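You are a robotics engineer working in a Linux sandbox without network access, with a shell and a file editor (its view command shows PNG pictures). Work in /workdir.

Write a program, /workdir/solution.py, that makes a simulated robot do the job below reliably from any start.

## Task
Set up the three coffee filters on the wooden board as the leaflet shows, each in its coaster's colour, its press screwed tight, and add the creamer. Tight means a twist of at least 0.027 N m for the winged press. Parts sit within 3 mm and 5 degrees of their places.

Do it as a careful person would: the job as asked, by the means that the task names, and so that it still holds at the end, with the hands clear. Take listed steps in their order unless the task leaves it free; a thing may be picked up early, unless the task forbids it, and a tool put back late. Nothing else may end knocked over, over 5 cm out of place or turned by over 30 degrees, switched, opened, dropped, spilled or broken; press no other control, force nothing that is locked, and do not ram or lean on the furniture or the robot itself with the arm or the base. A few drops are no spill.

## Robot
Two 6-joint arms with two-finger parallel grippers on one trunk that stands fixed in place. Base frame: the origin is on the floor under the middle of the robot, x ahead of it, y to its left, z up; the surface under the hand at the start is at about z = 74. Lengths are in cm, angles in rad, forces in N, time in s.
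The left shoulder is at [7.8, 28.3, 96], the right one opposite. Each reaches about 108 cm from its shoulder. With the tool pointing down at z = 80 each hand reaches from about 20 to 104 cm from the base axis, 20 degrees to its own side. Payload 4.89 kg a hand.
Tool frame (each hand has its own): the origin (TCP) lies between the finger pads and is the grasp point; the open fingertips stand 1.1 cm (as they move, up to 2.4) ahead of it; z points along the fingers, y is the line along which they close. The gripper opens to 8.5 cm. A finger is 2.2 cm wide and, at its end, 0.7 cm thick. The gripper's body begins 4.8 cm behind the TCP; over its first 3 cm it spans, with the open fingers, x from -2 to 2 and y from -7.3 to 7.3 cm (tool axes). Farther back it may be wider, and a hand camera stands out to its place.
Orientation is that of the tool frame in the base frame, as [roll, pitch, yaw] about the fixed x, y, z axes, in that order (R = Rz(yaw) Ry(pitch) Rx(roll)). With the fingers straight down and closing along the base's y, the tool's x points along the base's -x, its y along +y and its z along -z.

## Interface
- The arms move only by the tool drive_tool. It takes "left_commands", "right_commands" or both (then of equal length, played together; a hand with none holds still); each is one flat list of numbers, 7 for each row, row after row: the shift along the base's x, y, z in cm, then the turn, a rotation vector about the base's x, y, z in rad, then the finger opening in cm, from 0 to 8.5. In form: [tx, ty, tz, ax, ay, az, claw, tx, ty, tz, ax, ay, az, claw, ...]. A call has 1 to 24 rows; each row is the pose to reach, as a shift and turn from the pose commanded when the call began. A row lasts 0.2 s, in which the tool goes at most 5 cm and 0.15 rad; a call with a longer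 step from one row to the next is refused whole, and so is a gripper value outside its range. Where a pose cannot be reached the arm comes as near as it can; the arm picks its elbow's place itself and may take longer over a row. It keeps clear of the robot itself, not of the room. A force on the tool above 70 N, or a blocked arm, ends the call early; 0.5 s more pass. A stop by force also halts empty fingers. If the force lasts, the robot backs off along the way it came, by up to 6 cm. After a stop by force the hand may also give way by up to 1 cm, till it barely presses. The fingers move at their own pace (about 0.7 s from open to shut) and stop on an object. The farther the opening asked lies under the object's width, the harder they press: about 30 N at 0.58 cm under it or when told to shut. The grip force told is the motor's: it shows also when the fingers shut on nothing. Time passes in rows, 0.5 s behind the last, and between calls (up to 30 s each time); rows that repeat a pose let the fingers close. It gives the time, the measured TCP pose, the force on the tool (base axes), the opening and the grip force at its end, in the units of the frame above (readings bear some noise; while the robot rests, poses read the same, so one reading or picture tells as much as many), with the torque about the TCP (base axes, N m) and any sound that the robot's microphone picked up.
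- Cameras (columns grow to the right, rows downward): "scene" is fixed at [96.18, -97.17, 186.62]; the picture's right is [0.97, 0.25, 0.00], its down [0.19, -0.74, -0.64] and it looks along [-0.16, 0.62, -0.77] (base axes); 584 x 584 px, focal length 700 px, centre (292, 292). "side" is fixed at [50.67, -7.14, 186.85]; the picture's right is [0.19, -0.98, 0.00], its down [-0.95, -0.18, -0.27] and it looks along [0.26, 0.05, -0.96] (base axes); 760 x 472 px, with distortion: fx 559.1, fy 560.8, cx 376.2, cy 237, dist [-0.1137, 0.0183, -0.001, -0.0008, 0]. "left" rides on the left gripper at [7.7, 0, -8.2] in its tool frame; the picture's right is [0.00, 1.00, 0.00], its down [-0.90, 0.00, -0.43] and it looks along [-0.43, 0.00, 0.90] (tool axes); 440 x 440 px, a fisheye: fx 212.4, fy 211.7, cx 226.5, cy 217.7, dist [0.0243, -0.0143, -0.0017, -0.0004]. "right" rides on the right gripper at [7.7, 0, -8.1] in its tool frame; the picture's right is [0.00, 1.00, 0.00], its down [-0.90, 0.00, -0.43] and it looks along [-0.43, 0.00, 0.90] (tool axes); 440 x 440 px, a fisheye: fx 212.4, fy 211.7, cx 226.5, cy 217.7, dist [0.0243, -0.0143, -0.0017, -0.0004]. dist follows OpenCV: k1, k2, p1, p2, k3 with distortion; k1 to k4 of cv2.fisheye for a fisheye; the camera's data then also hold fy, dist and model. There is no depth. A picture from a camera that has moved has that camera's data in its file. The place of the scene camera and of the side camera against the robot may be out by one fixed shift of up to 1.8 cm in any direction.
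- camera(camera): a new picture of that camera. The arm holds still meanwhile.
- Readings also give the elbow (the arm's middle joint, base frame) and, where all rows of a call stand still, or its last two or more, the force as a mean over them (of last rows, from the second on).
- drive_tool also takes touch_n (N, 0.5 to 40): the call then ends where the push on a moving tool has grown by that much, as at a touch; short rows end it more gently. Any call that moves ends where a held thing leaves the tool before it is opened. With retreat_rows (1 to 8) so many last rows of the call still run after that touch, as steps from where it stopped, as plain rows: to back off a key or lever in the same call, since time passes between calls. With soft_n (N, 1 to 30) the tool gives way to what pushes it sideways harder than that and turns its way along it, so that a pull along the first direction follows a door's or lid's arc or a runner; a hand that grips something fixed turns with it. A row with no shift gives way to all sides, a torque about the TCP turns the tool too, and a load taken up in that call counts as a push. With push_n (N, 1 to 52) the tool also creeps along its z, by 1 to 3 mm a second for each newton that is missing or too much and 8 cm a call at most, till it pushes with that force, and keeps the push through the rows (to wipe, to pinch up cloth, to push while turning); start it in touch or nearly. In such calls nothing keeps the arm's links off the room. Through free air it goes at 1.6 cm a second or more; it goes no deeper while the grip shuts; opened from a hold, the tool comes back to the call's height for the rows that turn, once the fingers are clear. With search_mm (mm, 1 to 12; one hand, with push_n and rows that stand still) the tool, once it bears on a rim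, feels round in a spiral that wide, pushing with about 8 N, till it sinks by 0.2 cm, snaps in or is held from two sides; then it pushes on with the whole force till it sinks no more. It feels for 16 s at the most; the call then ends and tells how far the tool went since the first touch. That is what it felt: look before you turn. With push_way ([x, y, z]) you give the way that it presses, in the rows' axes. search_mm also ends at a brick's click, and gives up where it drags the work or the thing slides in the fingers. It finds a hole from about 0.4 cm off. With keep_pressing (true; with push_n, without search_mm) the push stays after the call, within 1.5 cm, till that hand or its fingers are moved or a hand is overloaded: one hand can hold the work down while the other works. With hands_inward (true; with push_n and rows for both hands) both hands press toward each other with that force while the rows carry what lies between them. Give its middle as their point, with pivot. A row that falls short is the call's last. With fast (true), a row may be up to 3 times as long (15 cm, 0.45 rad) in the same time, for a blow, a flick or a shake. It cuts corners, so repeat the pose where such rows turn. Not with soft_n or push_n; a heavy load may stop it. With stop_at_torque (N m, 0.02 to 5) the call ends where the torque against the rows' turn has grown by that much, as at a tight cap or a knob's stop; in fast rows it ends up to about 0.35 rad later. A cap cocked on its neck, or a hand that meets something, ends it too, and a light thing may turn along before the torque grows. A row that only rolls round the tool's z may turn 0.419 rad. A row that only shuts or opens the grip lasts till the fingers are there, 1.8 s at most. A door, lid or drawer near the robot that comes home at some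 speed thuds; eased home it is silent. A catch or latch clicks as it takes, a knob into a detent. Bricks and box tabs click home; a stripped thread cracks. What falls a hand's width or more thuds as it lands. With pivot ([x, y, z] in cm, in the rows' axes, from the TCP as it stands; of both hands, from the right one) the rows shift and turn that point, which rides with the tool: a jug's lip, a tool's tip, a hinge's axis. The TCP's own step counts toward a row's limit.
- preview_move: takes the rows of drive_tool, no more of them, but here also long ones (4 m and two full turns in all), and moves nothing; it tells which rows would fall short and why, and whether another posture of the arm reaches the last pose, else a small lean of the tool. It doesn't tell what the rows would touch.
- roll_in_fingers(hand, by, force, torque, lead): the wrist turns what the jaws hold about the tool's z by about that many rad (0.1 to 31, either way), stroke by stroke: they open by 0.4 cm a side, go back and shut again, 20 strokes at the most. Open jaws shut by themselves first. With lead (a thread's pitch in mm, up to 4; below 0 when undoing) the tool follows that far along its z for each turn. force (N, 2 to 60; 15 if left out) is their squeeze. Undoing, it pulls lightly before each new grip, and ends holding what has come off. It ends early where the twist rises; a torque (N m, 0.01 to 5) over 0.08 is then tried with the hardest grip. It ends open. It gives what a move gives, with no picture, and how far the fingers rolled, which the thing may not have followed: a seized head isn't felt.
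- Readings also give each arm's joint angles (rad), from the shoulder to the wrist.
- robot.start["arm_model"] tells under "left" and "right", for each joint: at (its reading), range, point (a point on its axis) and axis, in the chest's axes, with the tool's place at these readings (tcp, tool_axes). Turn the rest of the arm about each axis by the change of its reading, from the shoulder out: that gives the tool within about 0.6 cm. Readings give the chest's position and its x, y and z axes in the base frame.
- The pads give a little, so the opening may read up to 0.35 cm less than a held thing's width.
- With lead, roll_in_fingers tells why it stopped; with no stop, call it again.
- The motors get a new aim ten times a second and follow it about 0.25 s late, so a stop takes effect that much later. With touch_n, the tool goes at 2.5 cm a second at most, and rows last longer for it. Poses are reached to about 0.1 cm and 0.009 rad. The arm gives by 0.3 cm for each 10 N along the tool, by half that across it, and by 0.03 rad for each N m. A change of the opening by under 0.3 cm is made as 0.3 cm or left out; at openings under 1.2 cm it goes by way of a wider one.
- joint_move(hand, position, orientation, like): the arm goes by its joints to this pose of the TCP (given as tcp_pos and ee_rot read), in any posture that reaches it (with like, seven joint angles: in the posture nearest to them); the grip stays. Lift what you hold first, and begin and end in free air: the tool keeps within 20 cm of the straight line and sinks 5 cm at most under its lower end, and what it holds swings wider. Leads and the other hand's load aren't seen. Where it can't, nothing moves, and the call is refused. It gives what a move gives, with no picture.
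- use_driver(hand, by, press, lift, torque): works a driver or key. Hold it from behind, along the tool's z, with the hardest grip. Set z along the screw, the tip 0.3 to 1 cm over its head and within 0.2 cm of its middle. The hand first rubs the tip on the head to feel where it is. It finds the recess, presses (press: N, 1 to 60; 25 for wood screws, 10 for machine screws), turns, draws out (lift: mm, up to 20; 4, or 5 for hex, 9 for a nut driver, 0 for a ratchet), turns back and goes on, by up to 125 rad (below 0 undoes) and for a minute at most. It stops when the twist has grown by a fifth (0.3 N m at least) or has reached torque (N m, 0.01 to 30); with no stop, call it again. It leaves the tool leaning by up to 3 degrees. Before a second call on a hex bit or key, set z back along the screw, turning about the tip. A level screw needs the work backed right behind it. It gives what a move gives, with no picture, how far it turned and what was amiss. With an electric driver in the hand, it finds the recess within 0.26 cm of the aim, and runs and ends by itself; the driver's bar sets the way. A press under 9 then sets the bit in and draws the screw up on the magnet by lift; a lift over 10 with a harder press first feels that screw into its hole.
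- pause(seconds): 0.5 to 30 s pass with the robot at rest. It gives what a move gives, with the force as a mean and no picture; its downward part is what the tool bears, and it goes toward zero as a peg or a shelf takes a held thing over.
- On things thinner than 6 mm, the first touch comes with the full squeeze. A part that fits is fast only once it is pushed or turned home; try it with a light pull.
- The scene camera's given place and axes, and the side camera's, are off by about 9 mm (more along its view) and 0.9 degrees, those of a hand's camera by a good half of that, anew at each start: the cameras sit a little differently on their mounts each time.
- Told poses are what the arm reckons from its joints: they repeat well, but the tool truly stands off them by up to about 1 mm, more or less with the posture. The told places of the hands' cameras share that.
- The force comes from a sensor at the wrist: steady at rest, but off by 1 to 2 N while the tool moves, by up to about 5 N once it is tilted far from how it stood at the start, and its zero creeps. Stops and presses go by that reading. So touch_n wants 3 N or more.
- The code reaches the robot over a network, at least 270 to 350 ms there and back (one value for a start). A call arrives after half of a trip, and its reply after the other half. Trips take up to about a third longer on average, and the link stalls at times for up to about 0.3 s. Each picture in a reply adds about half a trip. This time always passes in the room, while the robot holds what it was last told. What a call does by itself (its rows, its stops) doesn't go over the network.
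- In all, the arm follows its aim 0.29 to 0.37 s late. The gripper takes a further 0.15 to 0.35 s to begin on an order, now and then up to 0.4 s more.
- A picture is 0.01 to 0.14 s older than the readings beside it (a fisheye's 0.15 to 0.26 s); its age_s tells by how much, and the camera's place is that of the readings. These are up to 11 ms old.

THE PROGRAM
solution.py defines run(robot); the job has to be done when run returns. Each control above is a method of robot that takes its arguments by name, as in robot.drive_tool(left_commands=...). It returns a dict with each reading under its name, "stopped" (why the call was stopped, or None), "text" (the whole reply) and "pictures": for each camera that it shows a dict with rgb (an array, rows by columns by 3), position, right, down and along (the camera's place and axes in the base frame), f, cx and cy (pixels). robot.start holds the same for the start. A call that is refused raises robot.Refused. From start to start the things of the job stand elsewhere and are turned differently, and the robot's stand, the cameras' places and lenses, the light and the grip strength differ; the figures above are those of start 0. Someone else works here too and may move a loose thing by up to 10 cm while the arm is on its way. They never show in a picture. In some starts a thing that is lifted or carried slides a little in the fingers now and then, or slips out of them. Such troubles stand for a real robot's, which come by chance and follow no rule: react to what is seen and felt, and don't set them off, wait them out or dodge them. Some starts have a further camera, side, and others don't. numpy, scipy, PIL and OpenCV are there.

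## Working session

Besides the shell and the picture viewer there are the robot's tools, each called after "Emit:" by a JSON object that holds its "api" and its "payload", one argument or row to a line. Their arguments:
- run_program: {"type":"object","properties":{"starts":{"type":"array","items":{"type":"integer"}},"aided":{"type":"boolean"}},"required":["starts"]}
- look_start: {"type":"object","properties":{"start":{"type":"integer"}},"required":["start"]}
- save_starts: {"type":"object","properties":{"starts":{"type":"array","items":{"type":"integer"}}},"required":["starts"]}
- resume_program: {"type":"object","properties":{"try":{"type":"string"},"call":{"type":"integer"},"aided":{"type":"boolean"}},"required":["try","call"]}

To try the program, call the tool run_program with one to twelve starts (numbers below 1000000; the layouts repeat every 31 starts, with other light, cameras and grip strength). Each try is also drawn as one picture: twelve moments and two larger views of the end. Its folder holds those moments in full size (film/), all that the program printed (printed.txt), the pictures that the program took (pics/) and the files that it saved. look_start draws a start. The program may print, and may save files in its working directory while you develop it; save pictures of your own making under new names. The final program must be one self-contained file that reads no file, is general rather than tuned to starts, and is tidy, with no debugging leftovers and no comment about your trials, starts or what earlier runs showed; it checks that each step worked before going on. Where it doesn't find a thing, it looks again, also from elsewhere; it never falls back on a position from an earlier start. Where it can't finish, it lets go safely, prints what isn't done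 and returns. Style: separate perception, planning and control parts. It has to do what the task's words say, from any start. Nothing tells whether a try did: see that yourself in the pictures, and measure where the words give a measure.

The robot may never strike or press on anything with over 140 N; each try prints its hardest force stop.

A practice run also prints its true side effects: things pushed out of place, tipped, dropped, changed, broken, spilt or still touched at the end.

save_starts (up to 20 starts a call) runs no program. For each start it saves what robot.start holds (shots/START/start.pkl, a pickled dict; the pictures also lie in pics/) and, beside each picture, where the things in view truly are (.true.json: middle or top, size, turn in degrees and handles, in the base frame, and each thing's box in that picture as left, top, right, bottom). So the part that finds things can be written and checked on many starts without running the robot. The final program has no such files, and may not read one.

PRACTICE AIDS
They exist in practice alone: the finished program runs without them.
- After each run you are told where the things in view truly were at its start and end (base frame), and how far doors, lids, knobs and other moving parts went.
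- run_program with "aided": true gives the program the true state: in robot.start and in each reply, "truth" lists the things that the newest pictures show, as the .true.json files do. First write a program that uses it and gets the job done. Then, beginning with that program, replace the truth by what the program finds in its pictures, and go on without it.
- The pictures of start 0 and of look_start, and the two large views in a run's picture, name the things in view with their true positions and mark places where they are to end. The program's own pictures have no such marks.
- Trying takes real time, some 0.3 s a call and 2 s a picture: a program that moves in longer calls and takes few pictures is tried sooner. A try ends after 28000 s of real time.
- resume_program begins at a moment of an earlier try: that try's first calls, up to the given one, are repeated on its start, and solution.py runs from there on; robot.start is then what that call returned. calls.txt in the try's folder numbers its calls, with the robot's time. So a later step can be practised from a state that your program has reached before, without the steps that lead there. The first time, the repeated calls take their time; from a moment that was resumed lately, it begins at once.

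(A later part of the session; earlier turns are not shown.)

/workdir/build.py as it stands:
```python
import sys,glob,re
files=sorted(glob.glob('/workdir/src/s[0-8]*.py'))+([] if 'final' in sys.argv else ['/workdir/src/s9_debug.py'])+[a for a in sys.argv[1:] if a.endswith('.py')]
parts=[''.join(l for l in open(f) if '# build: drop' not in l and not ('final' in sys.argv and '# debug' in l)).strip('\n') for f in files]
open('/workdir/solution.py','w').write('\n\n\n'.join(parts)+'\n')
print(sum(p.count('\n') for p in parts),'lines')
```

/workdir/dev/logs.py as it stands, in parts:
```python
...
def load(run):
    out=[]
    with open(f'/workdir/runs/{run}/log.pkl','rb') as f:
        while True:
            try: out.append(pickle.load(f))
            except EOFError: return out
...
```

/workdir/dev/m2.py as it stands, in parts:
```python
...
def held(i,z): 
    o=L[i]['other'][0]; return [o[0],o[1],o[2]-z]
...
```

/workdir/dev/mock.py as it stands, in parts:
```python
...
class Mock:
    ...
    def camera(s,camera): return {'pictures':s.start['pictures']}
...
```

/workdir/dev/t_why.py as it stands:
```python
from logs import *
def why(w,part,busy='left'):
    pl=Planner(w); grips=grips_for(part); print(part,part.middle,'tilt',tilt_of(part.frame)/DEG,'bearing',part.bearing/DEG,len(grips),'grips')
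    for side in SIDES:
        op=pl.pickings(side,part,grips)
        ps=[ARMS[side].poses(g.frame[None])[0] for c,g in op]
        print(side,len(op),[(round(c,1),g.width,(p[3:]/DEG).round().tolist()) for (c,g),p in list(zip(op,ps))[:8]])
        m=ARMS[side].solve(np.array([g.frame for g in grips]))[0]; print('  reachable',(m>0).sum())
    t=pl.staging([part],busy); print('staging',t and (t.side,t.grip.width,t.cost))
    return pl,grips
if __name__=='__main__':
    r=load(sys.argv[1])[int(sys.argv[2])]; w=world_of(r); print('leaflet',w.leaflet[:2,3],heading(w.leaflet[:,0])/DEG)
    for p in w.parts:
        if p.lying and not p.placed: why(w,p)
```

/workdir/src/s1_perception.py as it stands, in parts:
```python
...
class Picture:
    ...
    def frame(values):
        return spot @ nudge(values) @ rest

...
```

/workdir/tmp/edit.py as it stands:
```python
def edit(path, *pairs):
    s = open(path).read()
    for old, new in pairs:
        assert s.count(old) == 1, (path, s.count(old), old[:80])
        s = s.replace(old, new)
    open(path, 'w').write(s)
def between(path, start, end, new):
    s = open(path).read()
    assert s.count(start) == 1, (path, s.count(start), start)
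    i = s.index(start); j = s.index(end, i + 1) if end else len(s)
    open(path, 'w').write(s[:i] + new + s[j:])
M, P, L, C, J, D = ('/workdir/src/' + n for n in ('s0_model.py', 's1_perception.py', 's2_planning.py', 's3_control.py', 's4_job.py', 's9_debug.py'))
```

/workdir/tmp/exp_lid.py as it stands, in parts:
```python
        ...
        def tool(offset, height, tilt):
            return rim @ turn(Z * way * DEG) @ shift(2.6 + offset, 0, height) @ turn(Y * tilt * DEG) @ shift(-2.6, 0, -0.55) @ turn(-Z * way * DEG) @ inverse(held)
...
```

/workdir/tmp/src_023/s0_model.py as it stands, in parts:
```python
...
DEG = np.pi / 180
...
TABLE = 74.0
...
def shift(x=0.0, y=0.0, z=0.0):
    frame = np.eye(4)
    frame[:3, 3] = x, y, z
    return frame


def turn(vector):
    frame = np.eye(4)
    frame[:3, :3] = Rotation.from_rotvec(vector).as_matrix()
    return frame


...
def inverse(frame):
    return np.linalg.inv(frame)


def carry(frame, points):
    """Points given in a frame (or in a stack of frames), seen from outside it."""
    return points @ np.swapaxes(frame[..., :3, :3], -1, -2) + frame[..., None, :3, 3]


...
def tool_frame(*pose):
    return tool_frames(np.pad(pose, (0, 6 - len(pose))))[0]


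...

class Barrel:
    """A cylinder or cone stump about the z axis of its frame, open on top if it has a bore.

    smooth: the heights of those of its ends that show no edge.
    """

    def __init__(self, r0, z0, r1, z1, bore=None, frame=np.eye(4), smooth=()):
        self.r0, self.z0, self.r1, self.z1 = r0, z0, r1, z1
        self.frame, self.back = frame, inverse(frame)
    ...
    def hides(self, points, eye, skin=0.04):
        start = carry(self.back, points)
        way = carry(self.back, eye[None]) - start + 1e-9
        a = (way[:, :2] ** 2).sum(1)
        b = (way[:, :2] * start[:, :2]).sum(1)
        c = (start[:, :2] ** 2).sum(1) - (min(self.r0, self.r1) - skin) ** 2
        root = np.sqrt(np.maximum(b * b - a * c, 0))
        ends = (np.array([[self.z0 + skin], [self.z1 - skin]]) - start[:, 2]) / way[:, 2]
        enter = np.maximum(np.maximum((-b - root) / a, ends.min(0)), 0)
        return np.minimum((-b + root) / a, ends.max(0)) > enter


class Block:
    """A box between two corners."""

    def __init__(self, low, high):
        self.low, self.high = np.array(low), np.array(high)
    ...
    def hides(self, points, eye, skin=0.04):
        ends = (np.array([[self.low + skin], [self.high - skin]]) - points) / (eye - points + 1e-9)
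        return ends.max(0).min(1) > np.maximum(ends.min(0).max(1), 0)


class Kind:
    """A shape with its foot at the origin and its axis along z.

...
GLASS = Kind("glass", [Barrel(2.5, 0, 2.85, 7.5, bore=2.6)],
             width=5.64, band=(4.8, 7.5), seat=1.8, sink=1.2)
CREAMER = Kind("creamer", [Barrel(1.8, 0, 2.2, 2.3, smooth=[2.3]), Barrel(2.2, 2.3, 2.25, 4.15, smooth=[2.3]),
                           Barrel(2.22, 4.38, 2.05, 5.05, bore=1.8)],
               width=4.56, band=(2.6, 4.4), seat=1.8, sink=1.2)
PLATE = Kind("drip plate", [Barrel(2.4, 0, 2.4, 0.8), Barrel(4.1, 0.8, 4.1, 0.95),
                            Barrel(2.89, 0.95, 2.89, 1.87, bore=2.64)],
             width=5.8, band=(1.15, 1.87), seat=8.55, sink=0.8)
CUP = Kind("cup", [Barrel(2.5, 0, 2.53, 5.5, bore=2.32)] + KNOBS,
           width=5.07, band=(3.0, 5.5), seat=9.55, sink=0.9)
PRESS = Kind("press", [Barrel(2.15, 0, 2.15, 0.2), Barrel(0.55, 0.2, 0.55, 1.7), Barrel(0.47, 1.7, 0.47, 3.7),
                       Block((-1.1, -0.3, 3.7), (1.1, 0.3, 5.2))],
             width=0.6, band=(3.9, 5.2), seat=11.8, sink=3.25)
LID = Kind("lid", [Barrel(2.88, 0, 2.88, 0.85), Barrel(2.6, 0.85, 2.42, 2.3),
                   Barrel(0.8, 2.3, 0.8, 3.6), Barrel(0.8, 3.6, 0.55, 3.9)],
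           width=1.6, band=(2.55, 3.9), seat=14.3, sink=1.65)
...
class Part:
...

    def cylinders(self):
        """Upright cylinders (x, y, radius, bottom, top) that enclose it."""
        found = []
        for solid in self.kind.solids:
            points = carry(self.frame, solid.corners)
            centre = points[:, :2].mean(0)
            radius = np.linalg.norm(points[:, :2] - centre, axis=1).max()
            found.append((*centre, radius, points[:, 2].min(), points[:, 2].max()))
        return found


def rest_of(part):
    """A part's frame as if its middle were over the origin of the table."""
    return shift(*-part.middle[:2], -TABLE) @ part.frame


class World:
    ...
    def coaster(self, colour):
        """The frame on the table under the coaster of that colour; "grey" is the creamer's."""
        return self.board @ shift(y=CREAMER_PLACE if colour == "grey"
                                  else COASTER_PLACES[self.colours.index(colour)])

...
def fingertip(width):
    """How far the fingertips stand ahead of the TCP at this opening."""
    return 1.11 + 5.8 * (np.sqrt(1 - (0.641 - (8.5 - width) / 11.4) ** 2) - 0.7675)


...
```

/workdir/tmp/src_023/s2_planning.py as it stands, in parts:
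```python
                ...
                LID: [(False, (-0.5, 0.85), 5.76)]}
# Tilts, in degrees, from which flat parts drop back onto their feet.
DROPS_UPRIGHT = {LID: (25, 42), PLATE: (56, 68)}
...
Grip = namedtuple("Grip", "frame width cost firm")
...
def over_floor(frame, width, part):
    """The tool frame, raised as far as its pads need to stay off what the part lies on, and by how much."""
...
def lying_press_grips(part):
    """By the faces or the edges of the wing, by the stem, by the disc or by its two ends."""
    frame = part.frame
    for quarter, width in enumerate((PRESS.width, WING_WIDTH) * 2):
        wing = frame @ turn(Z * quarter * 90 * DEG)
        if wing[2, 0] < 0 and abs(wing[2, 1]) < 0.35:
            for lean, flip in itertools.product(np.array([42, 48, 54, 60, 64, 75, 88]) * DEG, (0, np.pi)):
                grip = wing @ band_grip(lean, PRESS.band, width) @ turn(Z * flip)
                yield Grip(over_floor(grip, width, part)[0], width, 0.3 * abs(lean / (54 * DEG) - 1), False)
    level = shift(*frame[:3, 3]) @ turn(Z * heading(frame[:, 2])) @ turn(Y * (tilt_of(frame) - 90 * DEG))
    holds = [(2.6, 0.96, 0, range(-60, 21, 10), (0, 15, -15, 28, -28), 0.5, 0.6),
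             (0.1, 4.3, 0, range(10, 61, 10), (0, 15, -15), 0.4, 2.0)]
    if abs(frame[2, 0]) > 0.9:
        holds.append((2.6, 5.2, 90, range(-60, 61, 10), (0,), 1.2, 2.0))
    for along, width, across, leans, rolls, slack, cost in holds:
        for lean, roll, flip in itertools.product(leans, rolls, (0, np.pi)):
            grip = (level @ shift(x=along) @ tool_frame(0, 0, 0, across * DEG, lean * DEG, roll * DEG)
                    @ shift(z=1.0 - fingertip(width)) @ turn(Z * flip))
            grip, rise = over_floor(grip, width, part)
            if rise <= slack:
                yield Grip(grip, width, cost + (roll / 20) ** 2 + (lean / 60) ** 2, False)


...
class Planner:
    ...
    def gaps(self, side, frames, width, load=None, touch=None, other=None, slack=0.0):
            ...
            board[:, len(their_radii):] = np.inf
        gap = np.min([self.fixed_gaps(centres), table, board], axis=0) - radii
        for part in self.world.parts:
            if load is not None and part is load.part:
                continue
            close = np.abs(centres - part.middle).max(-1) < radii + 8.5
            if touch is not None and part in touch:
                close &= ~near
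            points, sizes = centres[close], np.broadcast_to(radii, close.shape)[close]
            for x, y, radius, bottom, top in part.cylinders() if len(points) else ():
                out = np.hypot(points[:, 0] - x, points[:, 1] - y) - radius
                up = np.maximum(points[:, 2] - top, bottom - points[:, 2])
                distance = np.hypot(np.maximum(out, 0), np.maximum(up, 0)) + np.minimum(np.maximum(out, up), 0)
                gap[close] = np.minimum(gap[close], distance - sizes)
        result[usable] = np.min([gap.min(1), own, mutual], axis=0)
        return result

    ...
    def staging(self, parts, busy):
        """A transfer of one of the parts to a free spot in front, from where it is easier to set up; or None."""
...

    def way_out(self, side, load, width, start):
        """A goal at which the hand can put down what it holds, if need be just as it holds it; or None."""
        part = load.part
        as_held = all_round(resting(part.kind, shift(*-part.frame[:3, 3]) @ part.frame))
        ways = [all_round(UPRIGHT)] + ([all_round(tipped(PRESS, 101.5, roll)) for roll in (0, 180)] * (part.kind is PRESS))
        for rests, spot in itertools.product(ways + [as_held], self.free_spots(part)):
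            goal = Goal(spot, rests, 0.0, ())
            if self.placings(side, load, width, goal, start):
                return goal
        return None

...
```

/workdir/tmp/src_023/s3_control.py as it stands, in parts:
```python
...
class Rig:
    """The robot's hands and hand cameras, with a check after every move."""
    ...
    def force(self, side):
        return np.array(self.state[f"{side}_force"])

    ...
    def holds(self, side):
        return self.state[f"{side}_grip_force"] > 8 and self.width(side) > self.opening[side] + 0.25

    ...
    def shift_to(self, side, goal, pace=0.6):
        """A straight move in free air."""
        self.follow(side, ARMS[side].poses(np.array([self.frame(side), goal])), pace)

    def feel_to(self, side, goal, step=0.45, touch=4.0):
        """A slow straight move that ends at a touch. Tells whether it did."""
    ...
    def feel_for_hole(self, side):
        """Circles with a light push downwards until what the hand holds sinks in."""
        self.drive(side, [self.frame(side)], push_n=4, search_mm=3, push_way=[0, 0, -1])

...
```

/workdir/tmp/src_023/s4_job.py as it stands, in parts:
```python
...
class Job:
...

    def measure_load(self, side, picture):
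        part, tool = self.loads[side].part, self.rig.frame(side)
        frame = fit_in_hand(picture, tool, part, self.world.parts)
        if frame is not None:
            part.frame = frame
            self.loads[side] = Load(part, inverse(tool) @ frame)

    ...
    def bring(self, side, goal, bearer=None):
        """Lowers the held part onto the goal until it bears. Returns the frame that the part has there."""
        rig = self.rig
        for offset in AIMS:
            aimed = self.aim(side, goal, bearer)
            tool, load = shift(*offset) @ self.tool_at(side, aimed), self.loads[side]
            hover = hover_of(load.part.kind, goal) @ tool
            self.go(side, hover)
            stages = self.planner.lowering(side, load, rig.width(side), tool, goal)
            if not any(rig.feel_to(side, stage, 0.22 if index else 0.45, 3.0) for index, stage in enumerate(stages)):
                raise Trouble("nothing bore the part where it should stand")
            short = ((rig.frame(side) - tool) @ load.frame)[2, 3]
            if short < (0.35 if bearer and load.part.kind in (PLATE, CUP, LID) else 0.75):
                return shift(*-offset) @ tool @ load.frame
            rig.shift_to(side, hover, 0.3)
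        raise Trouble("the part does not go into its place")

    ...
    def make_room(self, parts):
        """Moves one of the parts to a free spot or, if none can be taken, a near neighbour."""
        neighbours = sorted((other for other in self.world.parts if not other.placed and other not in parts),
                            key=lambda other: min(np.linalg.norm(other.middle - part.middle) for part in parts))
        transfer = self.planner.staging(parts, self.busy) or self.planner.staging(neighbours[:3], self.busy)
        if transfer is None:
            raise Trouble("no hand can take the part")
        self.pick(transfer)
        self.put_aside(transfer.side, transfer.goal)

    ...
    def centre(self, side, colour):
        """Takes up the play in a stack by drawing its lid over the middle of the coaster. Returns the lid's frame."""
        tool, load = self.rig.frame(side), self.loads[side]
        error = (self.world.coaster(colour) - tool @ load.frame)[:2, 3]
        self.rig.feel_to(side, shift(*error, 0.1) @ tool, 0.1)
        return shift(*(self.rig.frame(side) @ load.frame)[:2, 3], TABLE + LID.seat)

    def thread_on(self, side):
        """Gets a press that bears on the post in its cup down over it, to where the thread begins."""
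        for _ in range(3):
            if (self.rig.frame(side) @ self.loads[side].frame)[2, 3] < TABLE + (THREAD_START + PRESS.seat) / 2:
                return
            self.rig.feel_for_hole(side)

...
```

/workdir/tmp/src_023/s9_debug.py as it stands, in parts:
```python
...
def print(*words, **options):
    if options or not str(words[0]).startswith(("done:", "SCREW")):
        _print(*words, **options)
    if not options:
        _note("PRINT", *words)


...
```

View /workdir/tmp/a.png

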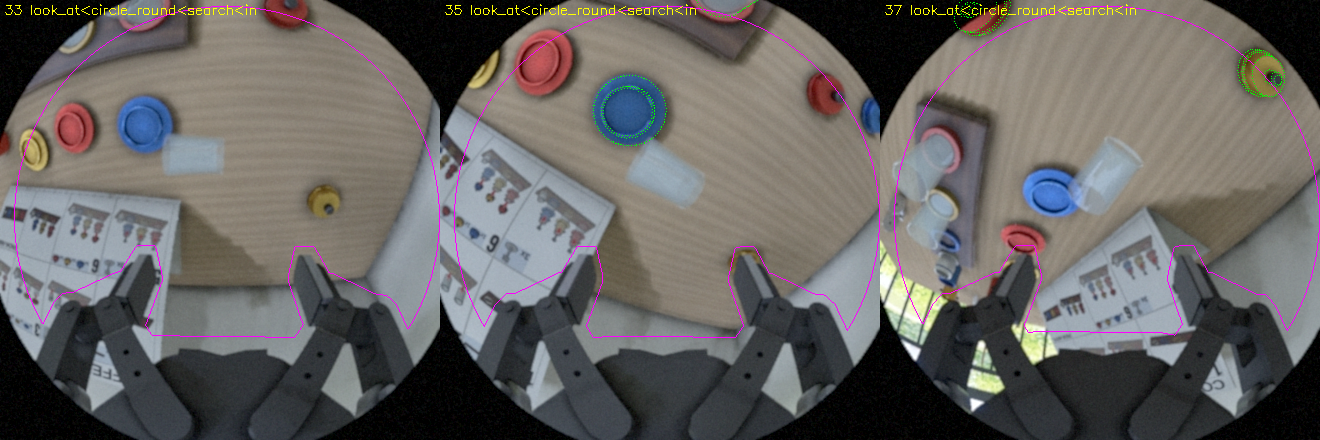

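```bash
cd /workdir && cat > tmp/p6.py <<'EOF'
from edit import *
edit(M,
('''        return np.minimum((-b + root) / a, ends.max(0)) > enter
''', '''        return np.minimum((-b + root) / a, ends.max(0)) > enter

    def distances(self, points):
        x, y, z = carry(self.back, points).T
        out = np.hypot(x, y) - np.interp(z, (self.z0, self.z1), (self.r0, self.r1))
        return signed_distance(np.column_stack([out, np.maximum(z - self.z1, self.z0 - z)]))
'''),
('''        return ends.max(0).min(1) > np.maximum(ends.min(0).max(1), 0)
''', '''        return ends.max(0).min(1) > np.maximum(ends.min(0).max(1), 0)

    def distances(self, points):
        return signed_distance(np.maximum(points - self.high, self.low - points))
'''),
('''class Barrel:''', '''def signed_distance(beyond):
    """The distance from a box, negative inside it, given how far points lie beyond it along each axis."""
    return np.linalg.norm(np.maximum(beyond, 0), axis=-1) + np.minimum(beyond.max(-1), 0)


class Barrel:'''))
between(M, '    def cylinders(self)', 'def rest_of(', '''    def distances(self, points):
        local = carry(inverse(self.frame), points)
        return np.min([solid.distances(local) for solid in self.kind.solids], axis=0)


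''')
between(L, '''            points, sizes = centres[close]''', '''        result[usable] =''', '''            if close.any():
                sizes = np.broadcast_to(radii, close.shape)[close]
                gap[close] = np.minimum(gap[close], part.distances(centres[close]) - sizes)
''')
edit(L,
('''    """By the faces or the edges of the wing, by the stem, by the disc or by its two ends."""''',
 '''    """By the faces or the edges of the wing or of the disc, by the stem, or by its two ends."""'''),
('''    holds = [(2.6, 0.96, 0, range(-60, 21, 10), (0, 15, -15, 28, -28), 0.5, 0.6),
             (0.1, 4.3, 0, range(10, 61, 10), (0, 15, -15), 0.4, 2.0)]
    if abs(frame[2, 0]) > 0.9:
        holds.append((2.6, 5.2, 90, range(-60, 61, 10), (0,), 1.2, 2.0))
    for along, width, across, leans, rolls, slack, cost in holds:
        for lean, roll, flip in itertools.product(leans, rolls, (0, np.pi)):
            grip = (level @ shift(x=along) @ tool_frame(0, 0, 0, across * DEG, lean * DEG, roll * DEG)
                    @ shift(z=1.0 - fingertip(width)) @ turn(Z * flip))
            grip, rise = over_floor(grip, width, part)
            if rise <= slack:
                yield Grip(grip, width, cost + (roll / 20) ** 2 + (lean / 60) ** 2, False)
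''', '''    for hold in PRESS_HOLDS if abs(frame[2, 0]) > 0.9 else PRESS_HOLDS[:-1]:
        for lean, roll, flip in itertools.product(hold.leans, hold.rolls, (0, np.pi)):
            grip = (level @ shift(x=hold.along) @ tool_frame(0, 0, 0, hold.across * DEG, lean * DEG, roll * DEG)
                    @ shift(z=hold.depth - fingertip(hold.width)) @ turn(Z * flip))
            grip, rise = over_floor(grip, hold.width, part)
            if rise <= hold.slack:
                yield Grip(grip, hold.width, hold.cost + (roll / 20) ** 2 + (lean / 60) ** 2, False)
'''),
('''# Tilts, in degrees, from which''', '''# Holds on a lying press: where along it, how thick it is there, how far past its axis the fingertips go, the
# tool's turn from its axis, leans and rolls in degrees, how far the hold may be raised, and how poor it is.
Hold = namedtuple("Hold", "along width depth across leans rolls slack cost")
PRESS_HOLDS = [Hold(2.6, 0.96, 1.0, 0, range(-60, 21, 10), (0, 15, -15, 28, -28), 0.5, 0.6),
               Hold(0.1, 4.3, 1.0, 0, range(10, 61, 10), (0, 15, -15), 0.4, 2.0),
               Hold(0.1, 0.2, -0.85, 90, range(-70, 71, 10), (0, 12, -12), 0.0, 3.0),
               Hold(2.6, 5.2, 1.0, 90, range(-60, 61, 10), (0,), 1.2, 2.0)]
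# Tilts, in degrees, from which'''),
('''    def way_out(self''', '''    def blockers(self, parts, busy):
        """The fewest of the nearest loose neighbours without which one of the parts could be staged."""
        everything = self.world.parts
        neighbours = sorted((other for other in everything if not other.placed and other not in parts),
                            key=lambda other: min(np.linalg.norm(other.middle - part.middle) for part in parts))
        try:
            for count in range(1, 5):
                self.world.parts = [other for other in everything if other not in neighbours[:count]]
                if self.staging(parts, busy):
                    return neighbours[:count]
        finally:
            self.world.parts = everything
        return []

    def way_out(self'''),
)
between(J, '''        neighbours = sorted((other''', '''        if transfer is None:''', '''        planner = self.planner
        transfer = planner.staging(parts, self.busy) or planner.staging(planner.blockers(parts, self.busy)[::-1], self.busy)
''')
edit(J,
('''or, if none can be taken, a near neighbour."""''', '''or, if none can be taken, a neighbour that is in the way."""'''),
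('''            short = ((rig.frame(side) - tool) @ load.frame)[2, 3]
            if short < (0.35 if bearer and load.part.kind in (PLATE, CUP, LID) else 0.75):
                return shift(*-offset) @ tool @ load.frame
''', '''            home = (tool @ load.frame)[2, 3] + (0.35 if bearer and load.part.kind is not PRESS else 0.75)
            if bearer and load.part.kind in (GLASS, CREAMER) and self.held_frame(side)[2, 3] > home:
                rig.feel_for_hole(side)
            if self.held_frame(side)[2, 3] <= home:
                return shift(*-offset) @ tool @ load.frame
'''),
('''    def measure_load(self''', '''    def held_frame(self, side):
        return self.rig.frame(side) @ self.loads[side].frame

    def measure_load(self'''),
('''            if (self.rig.frame(side) @ self.loads[side].frame)[2, 3] <''', '''            if self.held_frame(side)[2, 3] <'''),
('''        tool, load = self.rig.frame(side), self.loads[side]
        error = (self.world.coaster(colour) - tool @ load.frame)[:2, 3]
        self.rig.feel_to(side, shift(*error, 0.1) @ tool, 0.1)
        return shift(*(self.rig.frame(side) @ load.frame)[:2, 3], TABLE + LID.seat)
''', '''        error = (self.world.coaster(colour) - self.held_frame(side))[:2, 3]
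        self.rig.feel_to(side, shift(*error, 0.1) @ self.rig.frame(side), 0.1)
        return shift(*self.held_frame(side)[:2, 3], TABLE + LID.seat)
'''),
)
EOF
cd tmp && python3 p6.py && cd ../dev && python3 t_why.py 024_start18 38 | tail -6 | cut -c1-300; python3 t_why.py 024_start23 -1 | cut -c1-400
cat > ../tmp/exp_cream.py <<'EOF'
def run(robot):
    np.set_printoptions(suppress=True, linewidth=200, precision=2)
    rig = Rig(robot); side = "left"; rig.opening[side] = 3.76; rig.held[side] = 4.56
    rng = np.random.default_rng(1)
    hover = rig.frame(side); tool = shift(z=-4.25) @ hover
    def truth():
        t = robot.camera(camera=side)["truth"]
        return [(x["centre"], x["tilt"]) for x in t if "creamer" in x["name"]]
    print(truth())
    for n in range(14):
        e = rng.uniform(-0.3, 0.3, 2) - [0, 0.1]
        rig.shift_to(side, shift(*e, 1.8) @ tool, 0.4)
        rig.feel_to(side, shift(*e, -1.4) @ tool, 0.22, 3.0)
        a = rig.frame(side)[2, 3] - tool[2, 3]; t = rig.state["time_s"]
        if a > 0.35:
            rig.feel_for_hole(side)
        print(n, e, "%.2f %.2f" % (a, rig.frame(side)[2, 3] - tool[2, 3]), round(rig.state["time_s"] - t), rig.force(side), truth(), (rig.state["stopped"] or "")[:60])
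        rig.shift_to(side, shift(z=1.8 - (rig.frame(side)[2, 3] - tool[2, 3])) @ rig.frame(side), 0.3)
EOF
cd .. && python3 build.py tmp/exp_cream.py
```

```text
glass [93.58 21.03 76.67] tilt 87.29999843043382 bearing -93.6821388132323 32 grips
left 10 [(np.float64(0.9), 5.25, [86.0, -37.0, -0.0]), (np.float64(0.9), 5.25, [-94.0, 37.0, 0.0]), (np.float64(0.9), 5.25, [86.0, -30.0, -0.0]), (np.float64(1.0), 5.25, [-94.0, 30.0, 0.0]), (np.float64(1.3), 5.25, [86.0, -23.0, -0.0]), (np.float64(1.3), 5.25, [-94.0, 23.0, 0.0]), (np.float64(1.6), 
  reachable 22
right 0 []
  reachable 0
staging ('left', 5.25, np.float64(1.5664363340175962))
leaflet [105.4   -4.72] -6.98812558243947
press [112.45 -35.21  75.63] tilt 101.5000004066632 bearing -70.08319220286512 228 grips
left 0 []
  reachable 0
right 8 [(np.float64(4.0), 0.2, [10.0, 39.0, 3.0]), (np.float64(4.9), 0.2, [10.0, 39.0, 15.0]), (np.float64(5.5), 0.2, [-170.0, -39.0, -15.0]), (np.float64(5.6), 0.2, [7.0, 49.0, 6.0]), (np.float64(5.9), 0.2, [-173.0, -49.0, -18.0]), (np.float64(5.9), 0.2, [-170.0, -39.0, -3.0]), (np.float64(7.1), 0.2, [7.0, 49.0, 18.0]), (np.float64(7.3), 0.2, [-173.0, -49.0, -30.0])]
  reachable 16
staging ('right', 0.2, np.float64(5.247139985068067))
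2395 lines
```

Emit:
{"api": "resume_program", "payload": {
  "try": "024_start27",
  "call": 87,
  "aided": true
}}

```text
start 27: the program ran to its end; ended at 385 s after 70 calls; force stops 0; side effects: phin pot is still touched; picture: runs/025_start27/film.png
truly, at the start (base frame, cm): short glass middle [89.5, 17.2, 77.8], turned -88.0 degrees; red drip plate middle [90.6, -8.4, 74.9], turned -11.0 degrees; red brewing cup middle [72.0, -33.5, 76.7], turned -149.0 degrees; red phin lid middle [76.7, 31.7, 75.9], turned 139.0 degrees; short glass middle [94.6, 37.1, 77.8], turned -80.0 degrees; gold drip plate middle [88.3, -27.0, 74.9], turned -92.0 degrees; gold brewing cup middle [82.6, -57.0, 76.7], turned 158.0 degrees; gold phin lid middle [58.0, 10.4, 75.9], turned 27.0 degrees; short glass middle [75.0, 22.3, 77.8], turned -82.0 degrees; blue drip plate middle [90.1, 4.0, 74.9], turned -105.0 degrees; blue brewing cup middle [56.3, -41.1, 76.7], turned 2.0 degrees; blue phin lid middle [61.3, 22.2, 75.9], turned -78.0 degrees; china creamer middle [96.0, 27.9, 76.5], turned 14.0 degrees; winged press middle [60.1, -13.4, 75.6], turned 78.0 degrees; winged press middle [91.9, -42.8, 75.6], turned 171.0 degrees; winged press middle [98.3, -28.9, 75.6], turned 63.0 degrees
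truly, at the end (base frame, cm): short glass middle [73.0, -5.2, 79.6], turned -118.0 degrees; red drip plate middle [90.6, -8.4, 74.9], turned -11.0 degrees; red brewing cup middle [72.0, -33.5, 76.7], turned -149.0 degrees; red phin lid middle [76.7, 31.7, 75.9], turned 139.0 degrees; short glass middle [94.6, 37.1, 77.8], turned -80.0 degrees; gold drip plate middle [88.3, -27.0, 74.9], turned -92.0 degrees; gold brewing cup middle [82.6, -57.0, 76.7], turned 158.0 degrees; gold phin lid middle [58.0, 10.4, 75.9], turned 27.0 degrees; short glass middle [73.0, 5.3, 79.6], turned -66.0 degrees; blue drip plate middle [90.1, 4.0, 74.9], turned -105.0 degrees; blue brewing cup middle [56.3, -41.1, 76.7], turned 2.0 degrees; blue phin lid middle [61.3, 22.2, 75.9], turned -78.0 degrees; china creamer middle [73.0, -23.2, 80.3], turned -86.0 degrees; winged press middle [60.1, -13.4, 75.6], turned 78.0 degrees; winged press middle [91.9, -42.8, 75.6], turned 171.0 degrees; winged press middle [98.3, -28.9, 75.6], turned 63.0 degrees
[([73.1, -23.2, 82.6], 1)]
0 [0.01 0.17] 0.72 0.04 4 [-1.3 -0.2  0.4] [([73.1, -23.0, 78.3], 1)] stopped in row 1 (left hand): it sank and bears again, or is
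1 [-0.21  0.17] 0.20 0.20 0 [ 0.8 -0.5 -1.1] [([72.9, -23.0, 78.6], 1)] stopped in row 10 (left hand): the force on the tool changed
2 [-0.11 -0.15] 1.18 0.65 6 [-1.   0.   0.3] [([73.0, -23.1, 79.0], 2)] stopped in row 1 (left hand): it sank and bears again, or is
3 [ 0.2  -0.15] 1.20 0.62 11 [-0.7  0.7  0.3] [([73.0, -23.1, 78.9], 2)] stopped in row 1 (left hand): it sank and bears again, or is
4 [ 0.03 -0.38] 1.18 1.12 18 [-0.7  0.7  3.6] [([73.2, -23.5, 79.5], 4)] 
5 [ 0.15 -0.08] 1.13 0.50 9 [-0.5 -0.3  0.6] [([73.0, -23.1, 78.9], 3)] stopped in row 1 (left hand): it sank and bears again, or is
6 [-0.1   0.07] 0.55 -0.05 6 [ 0.  -0.2  1.3] [([73.0, -23.1, 78.4], 2)] stopped in row 1 (left hand): it sank and bears again, or is
7 [-0.12 -0.13] 1.07 0.50 7 [-0.5 -0.4  0.8] [([73.0, -23.1, 78.9], 3)] stopped in row 1 (left hand): it sank and bears again, or is
8 [-0.22 -0.16] 1.05 -0.05 8 [-0.2 -0.7  1.1] [([72.8, -23.1, 78.4], 3)] stopped in row 1 (left hand): it sank and bears again, or is
9 [-0.18 -0.24] 1.03 0.49 6 [-0.5 -0.3  0.8] [([72.8, -23.2, 78.9], 3)] stopped in row 1 (left hand): it sank and bears again, or is
10 [ 0.15 -0.23] 1.07 0.52 9 [-1.  -0.3  0.3] [([72.9, -23.2, 79.0], 1)] stopped in row 1 (left hand): it sank and bears again, or is
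11 [-0.01  0.19] 1.06 0.52 5 [-0.6 -0.3  0.5] [([72.9, -23.2, 79.0], 1)] stopped in row 1 (left hand): it sank and bears again, or is
12 [0.28 0.03] 1.03 0.51 9 [-0.9 -0.6  0.7] [([73.0, -23.0, 79.0], 2)] stopped in row 1 (left hand): it sank and bears again, or is
13 [ 0.02 -0.23] 1.02 0.49 6 [-0.5 -0.2  0.4] [([73.0, -23.2, 79.0], 1)] stopped in row 1 (left hand): it sank and bears again, or is
```

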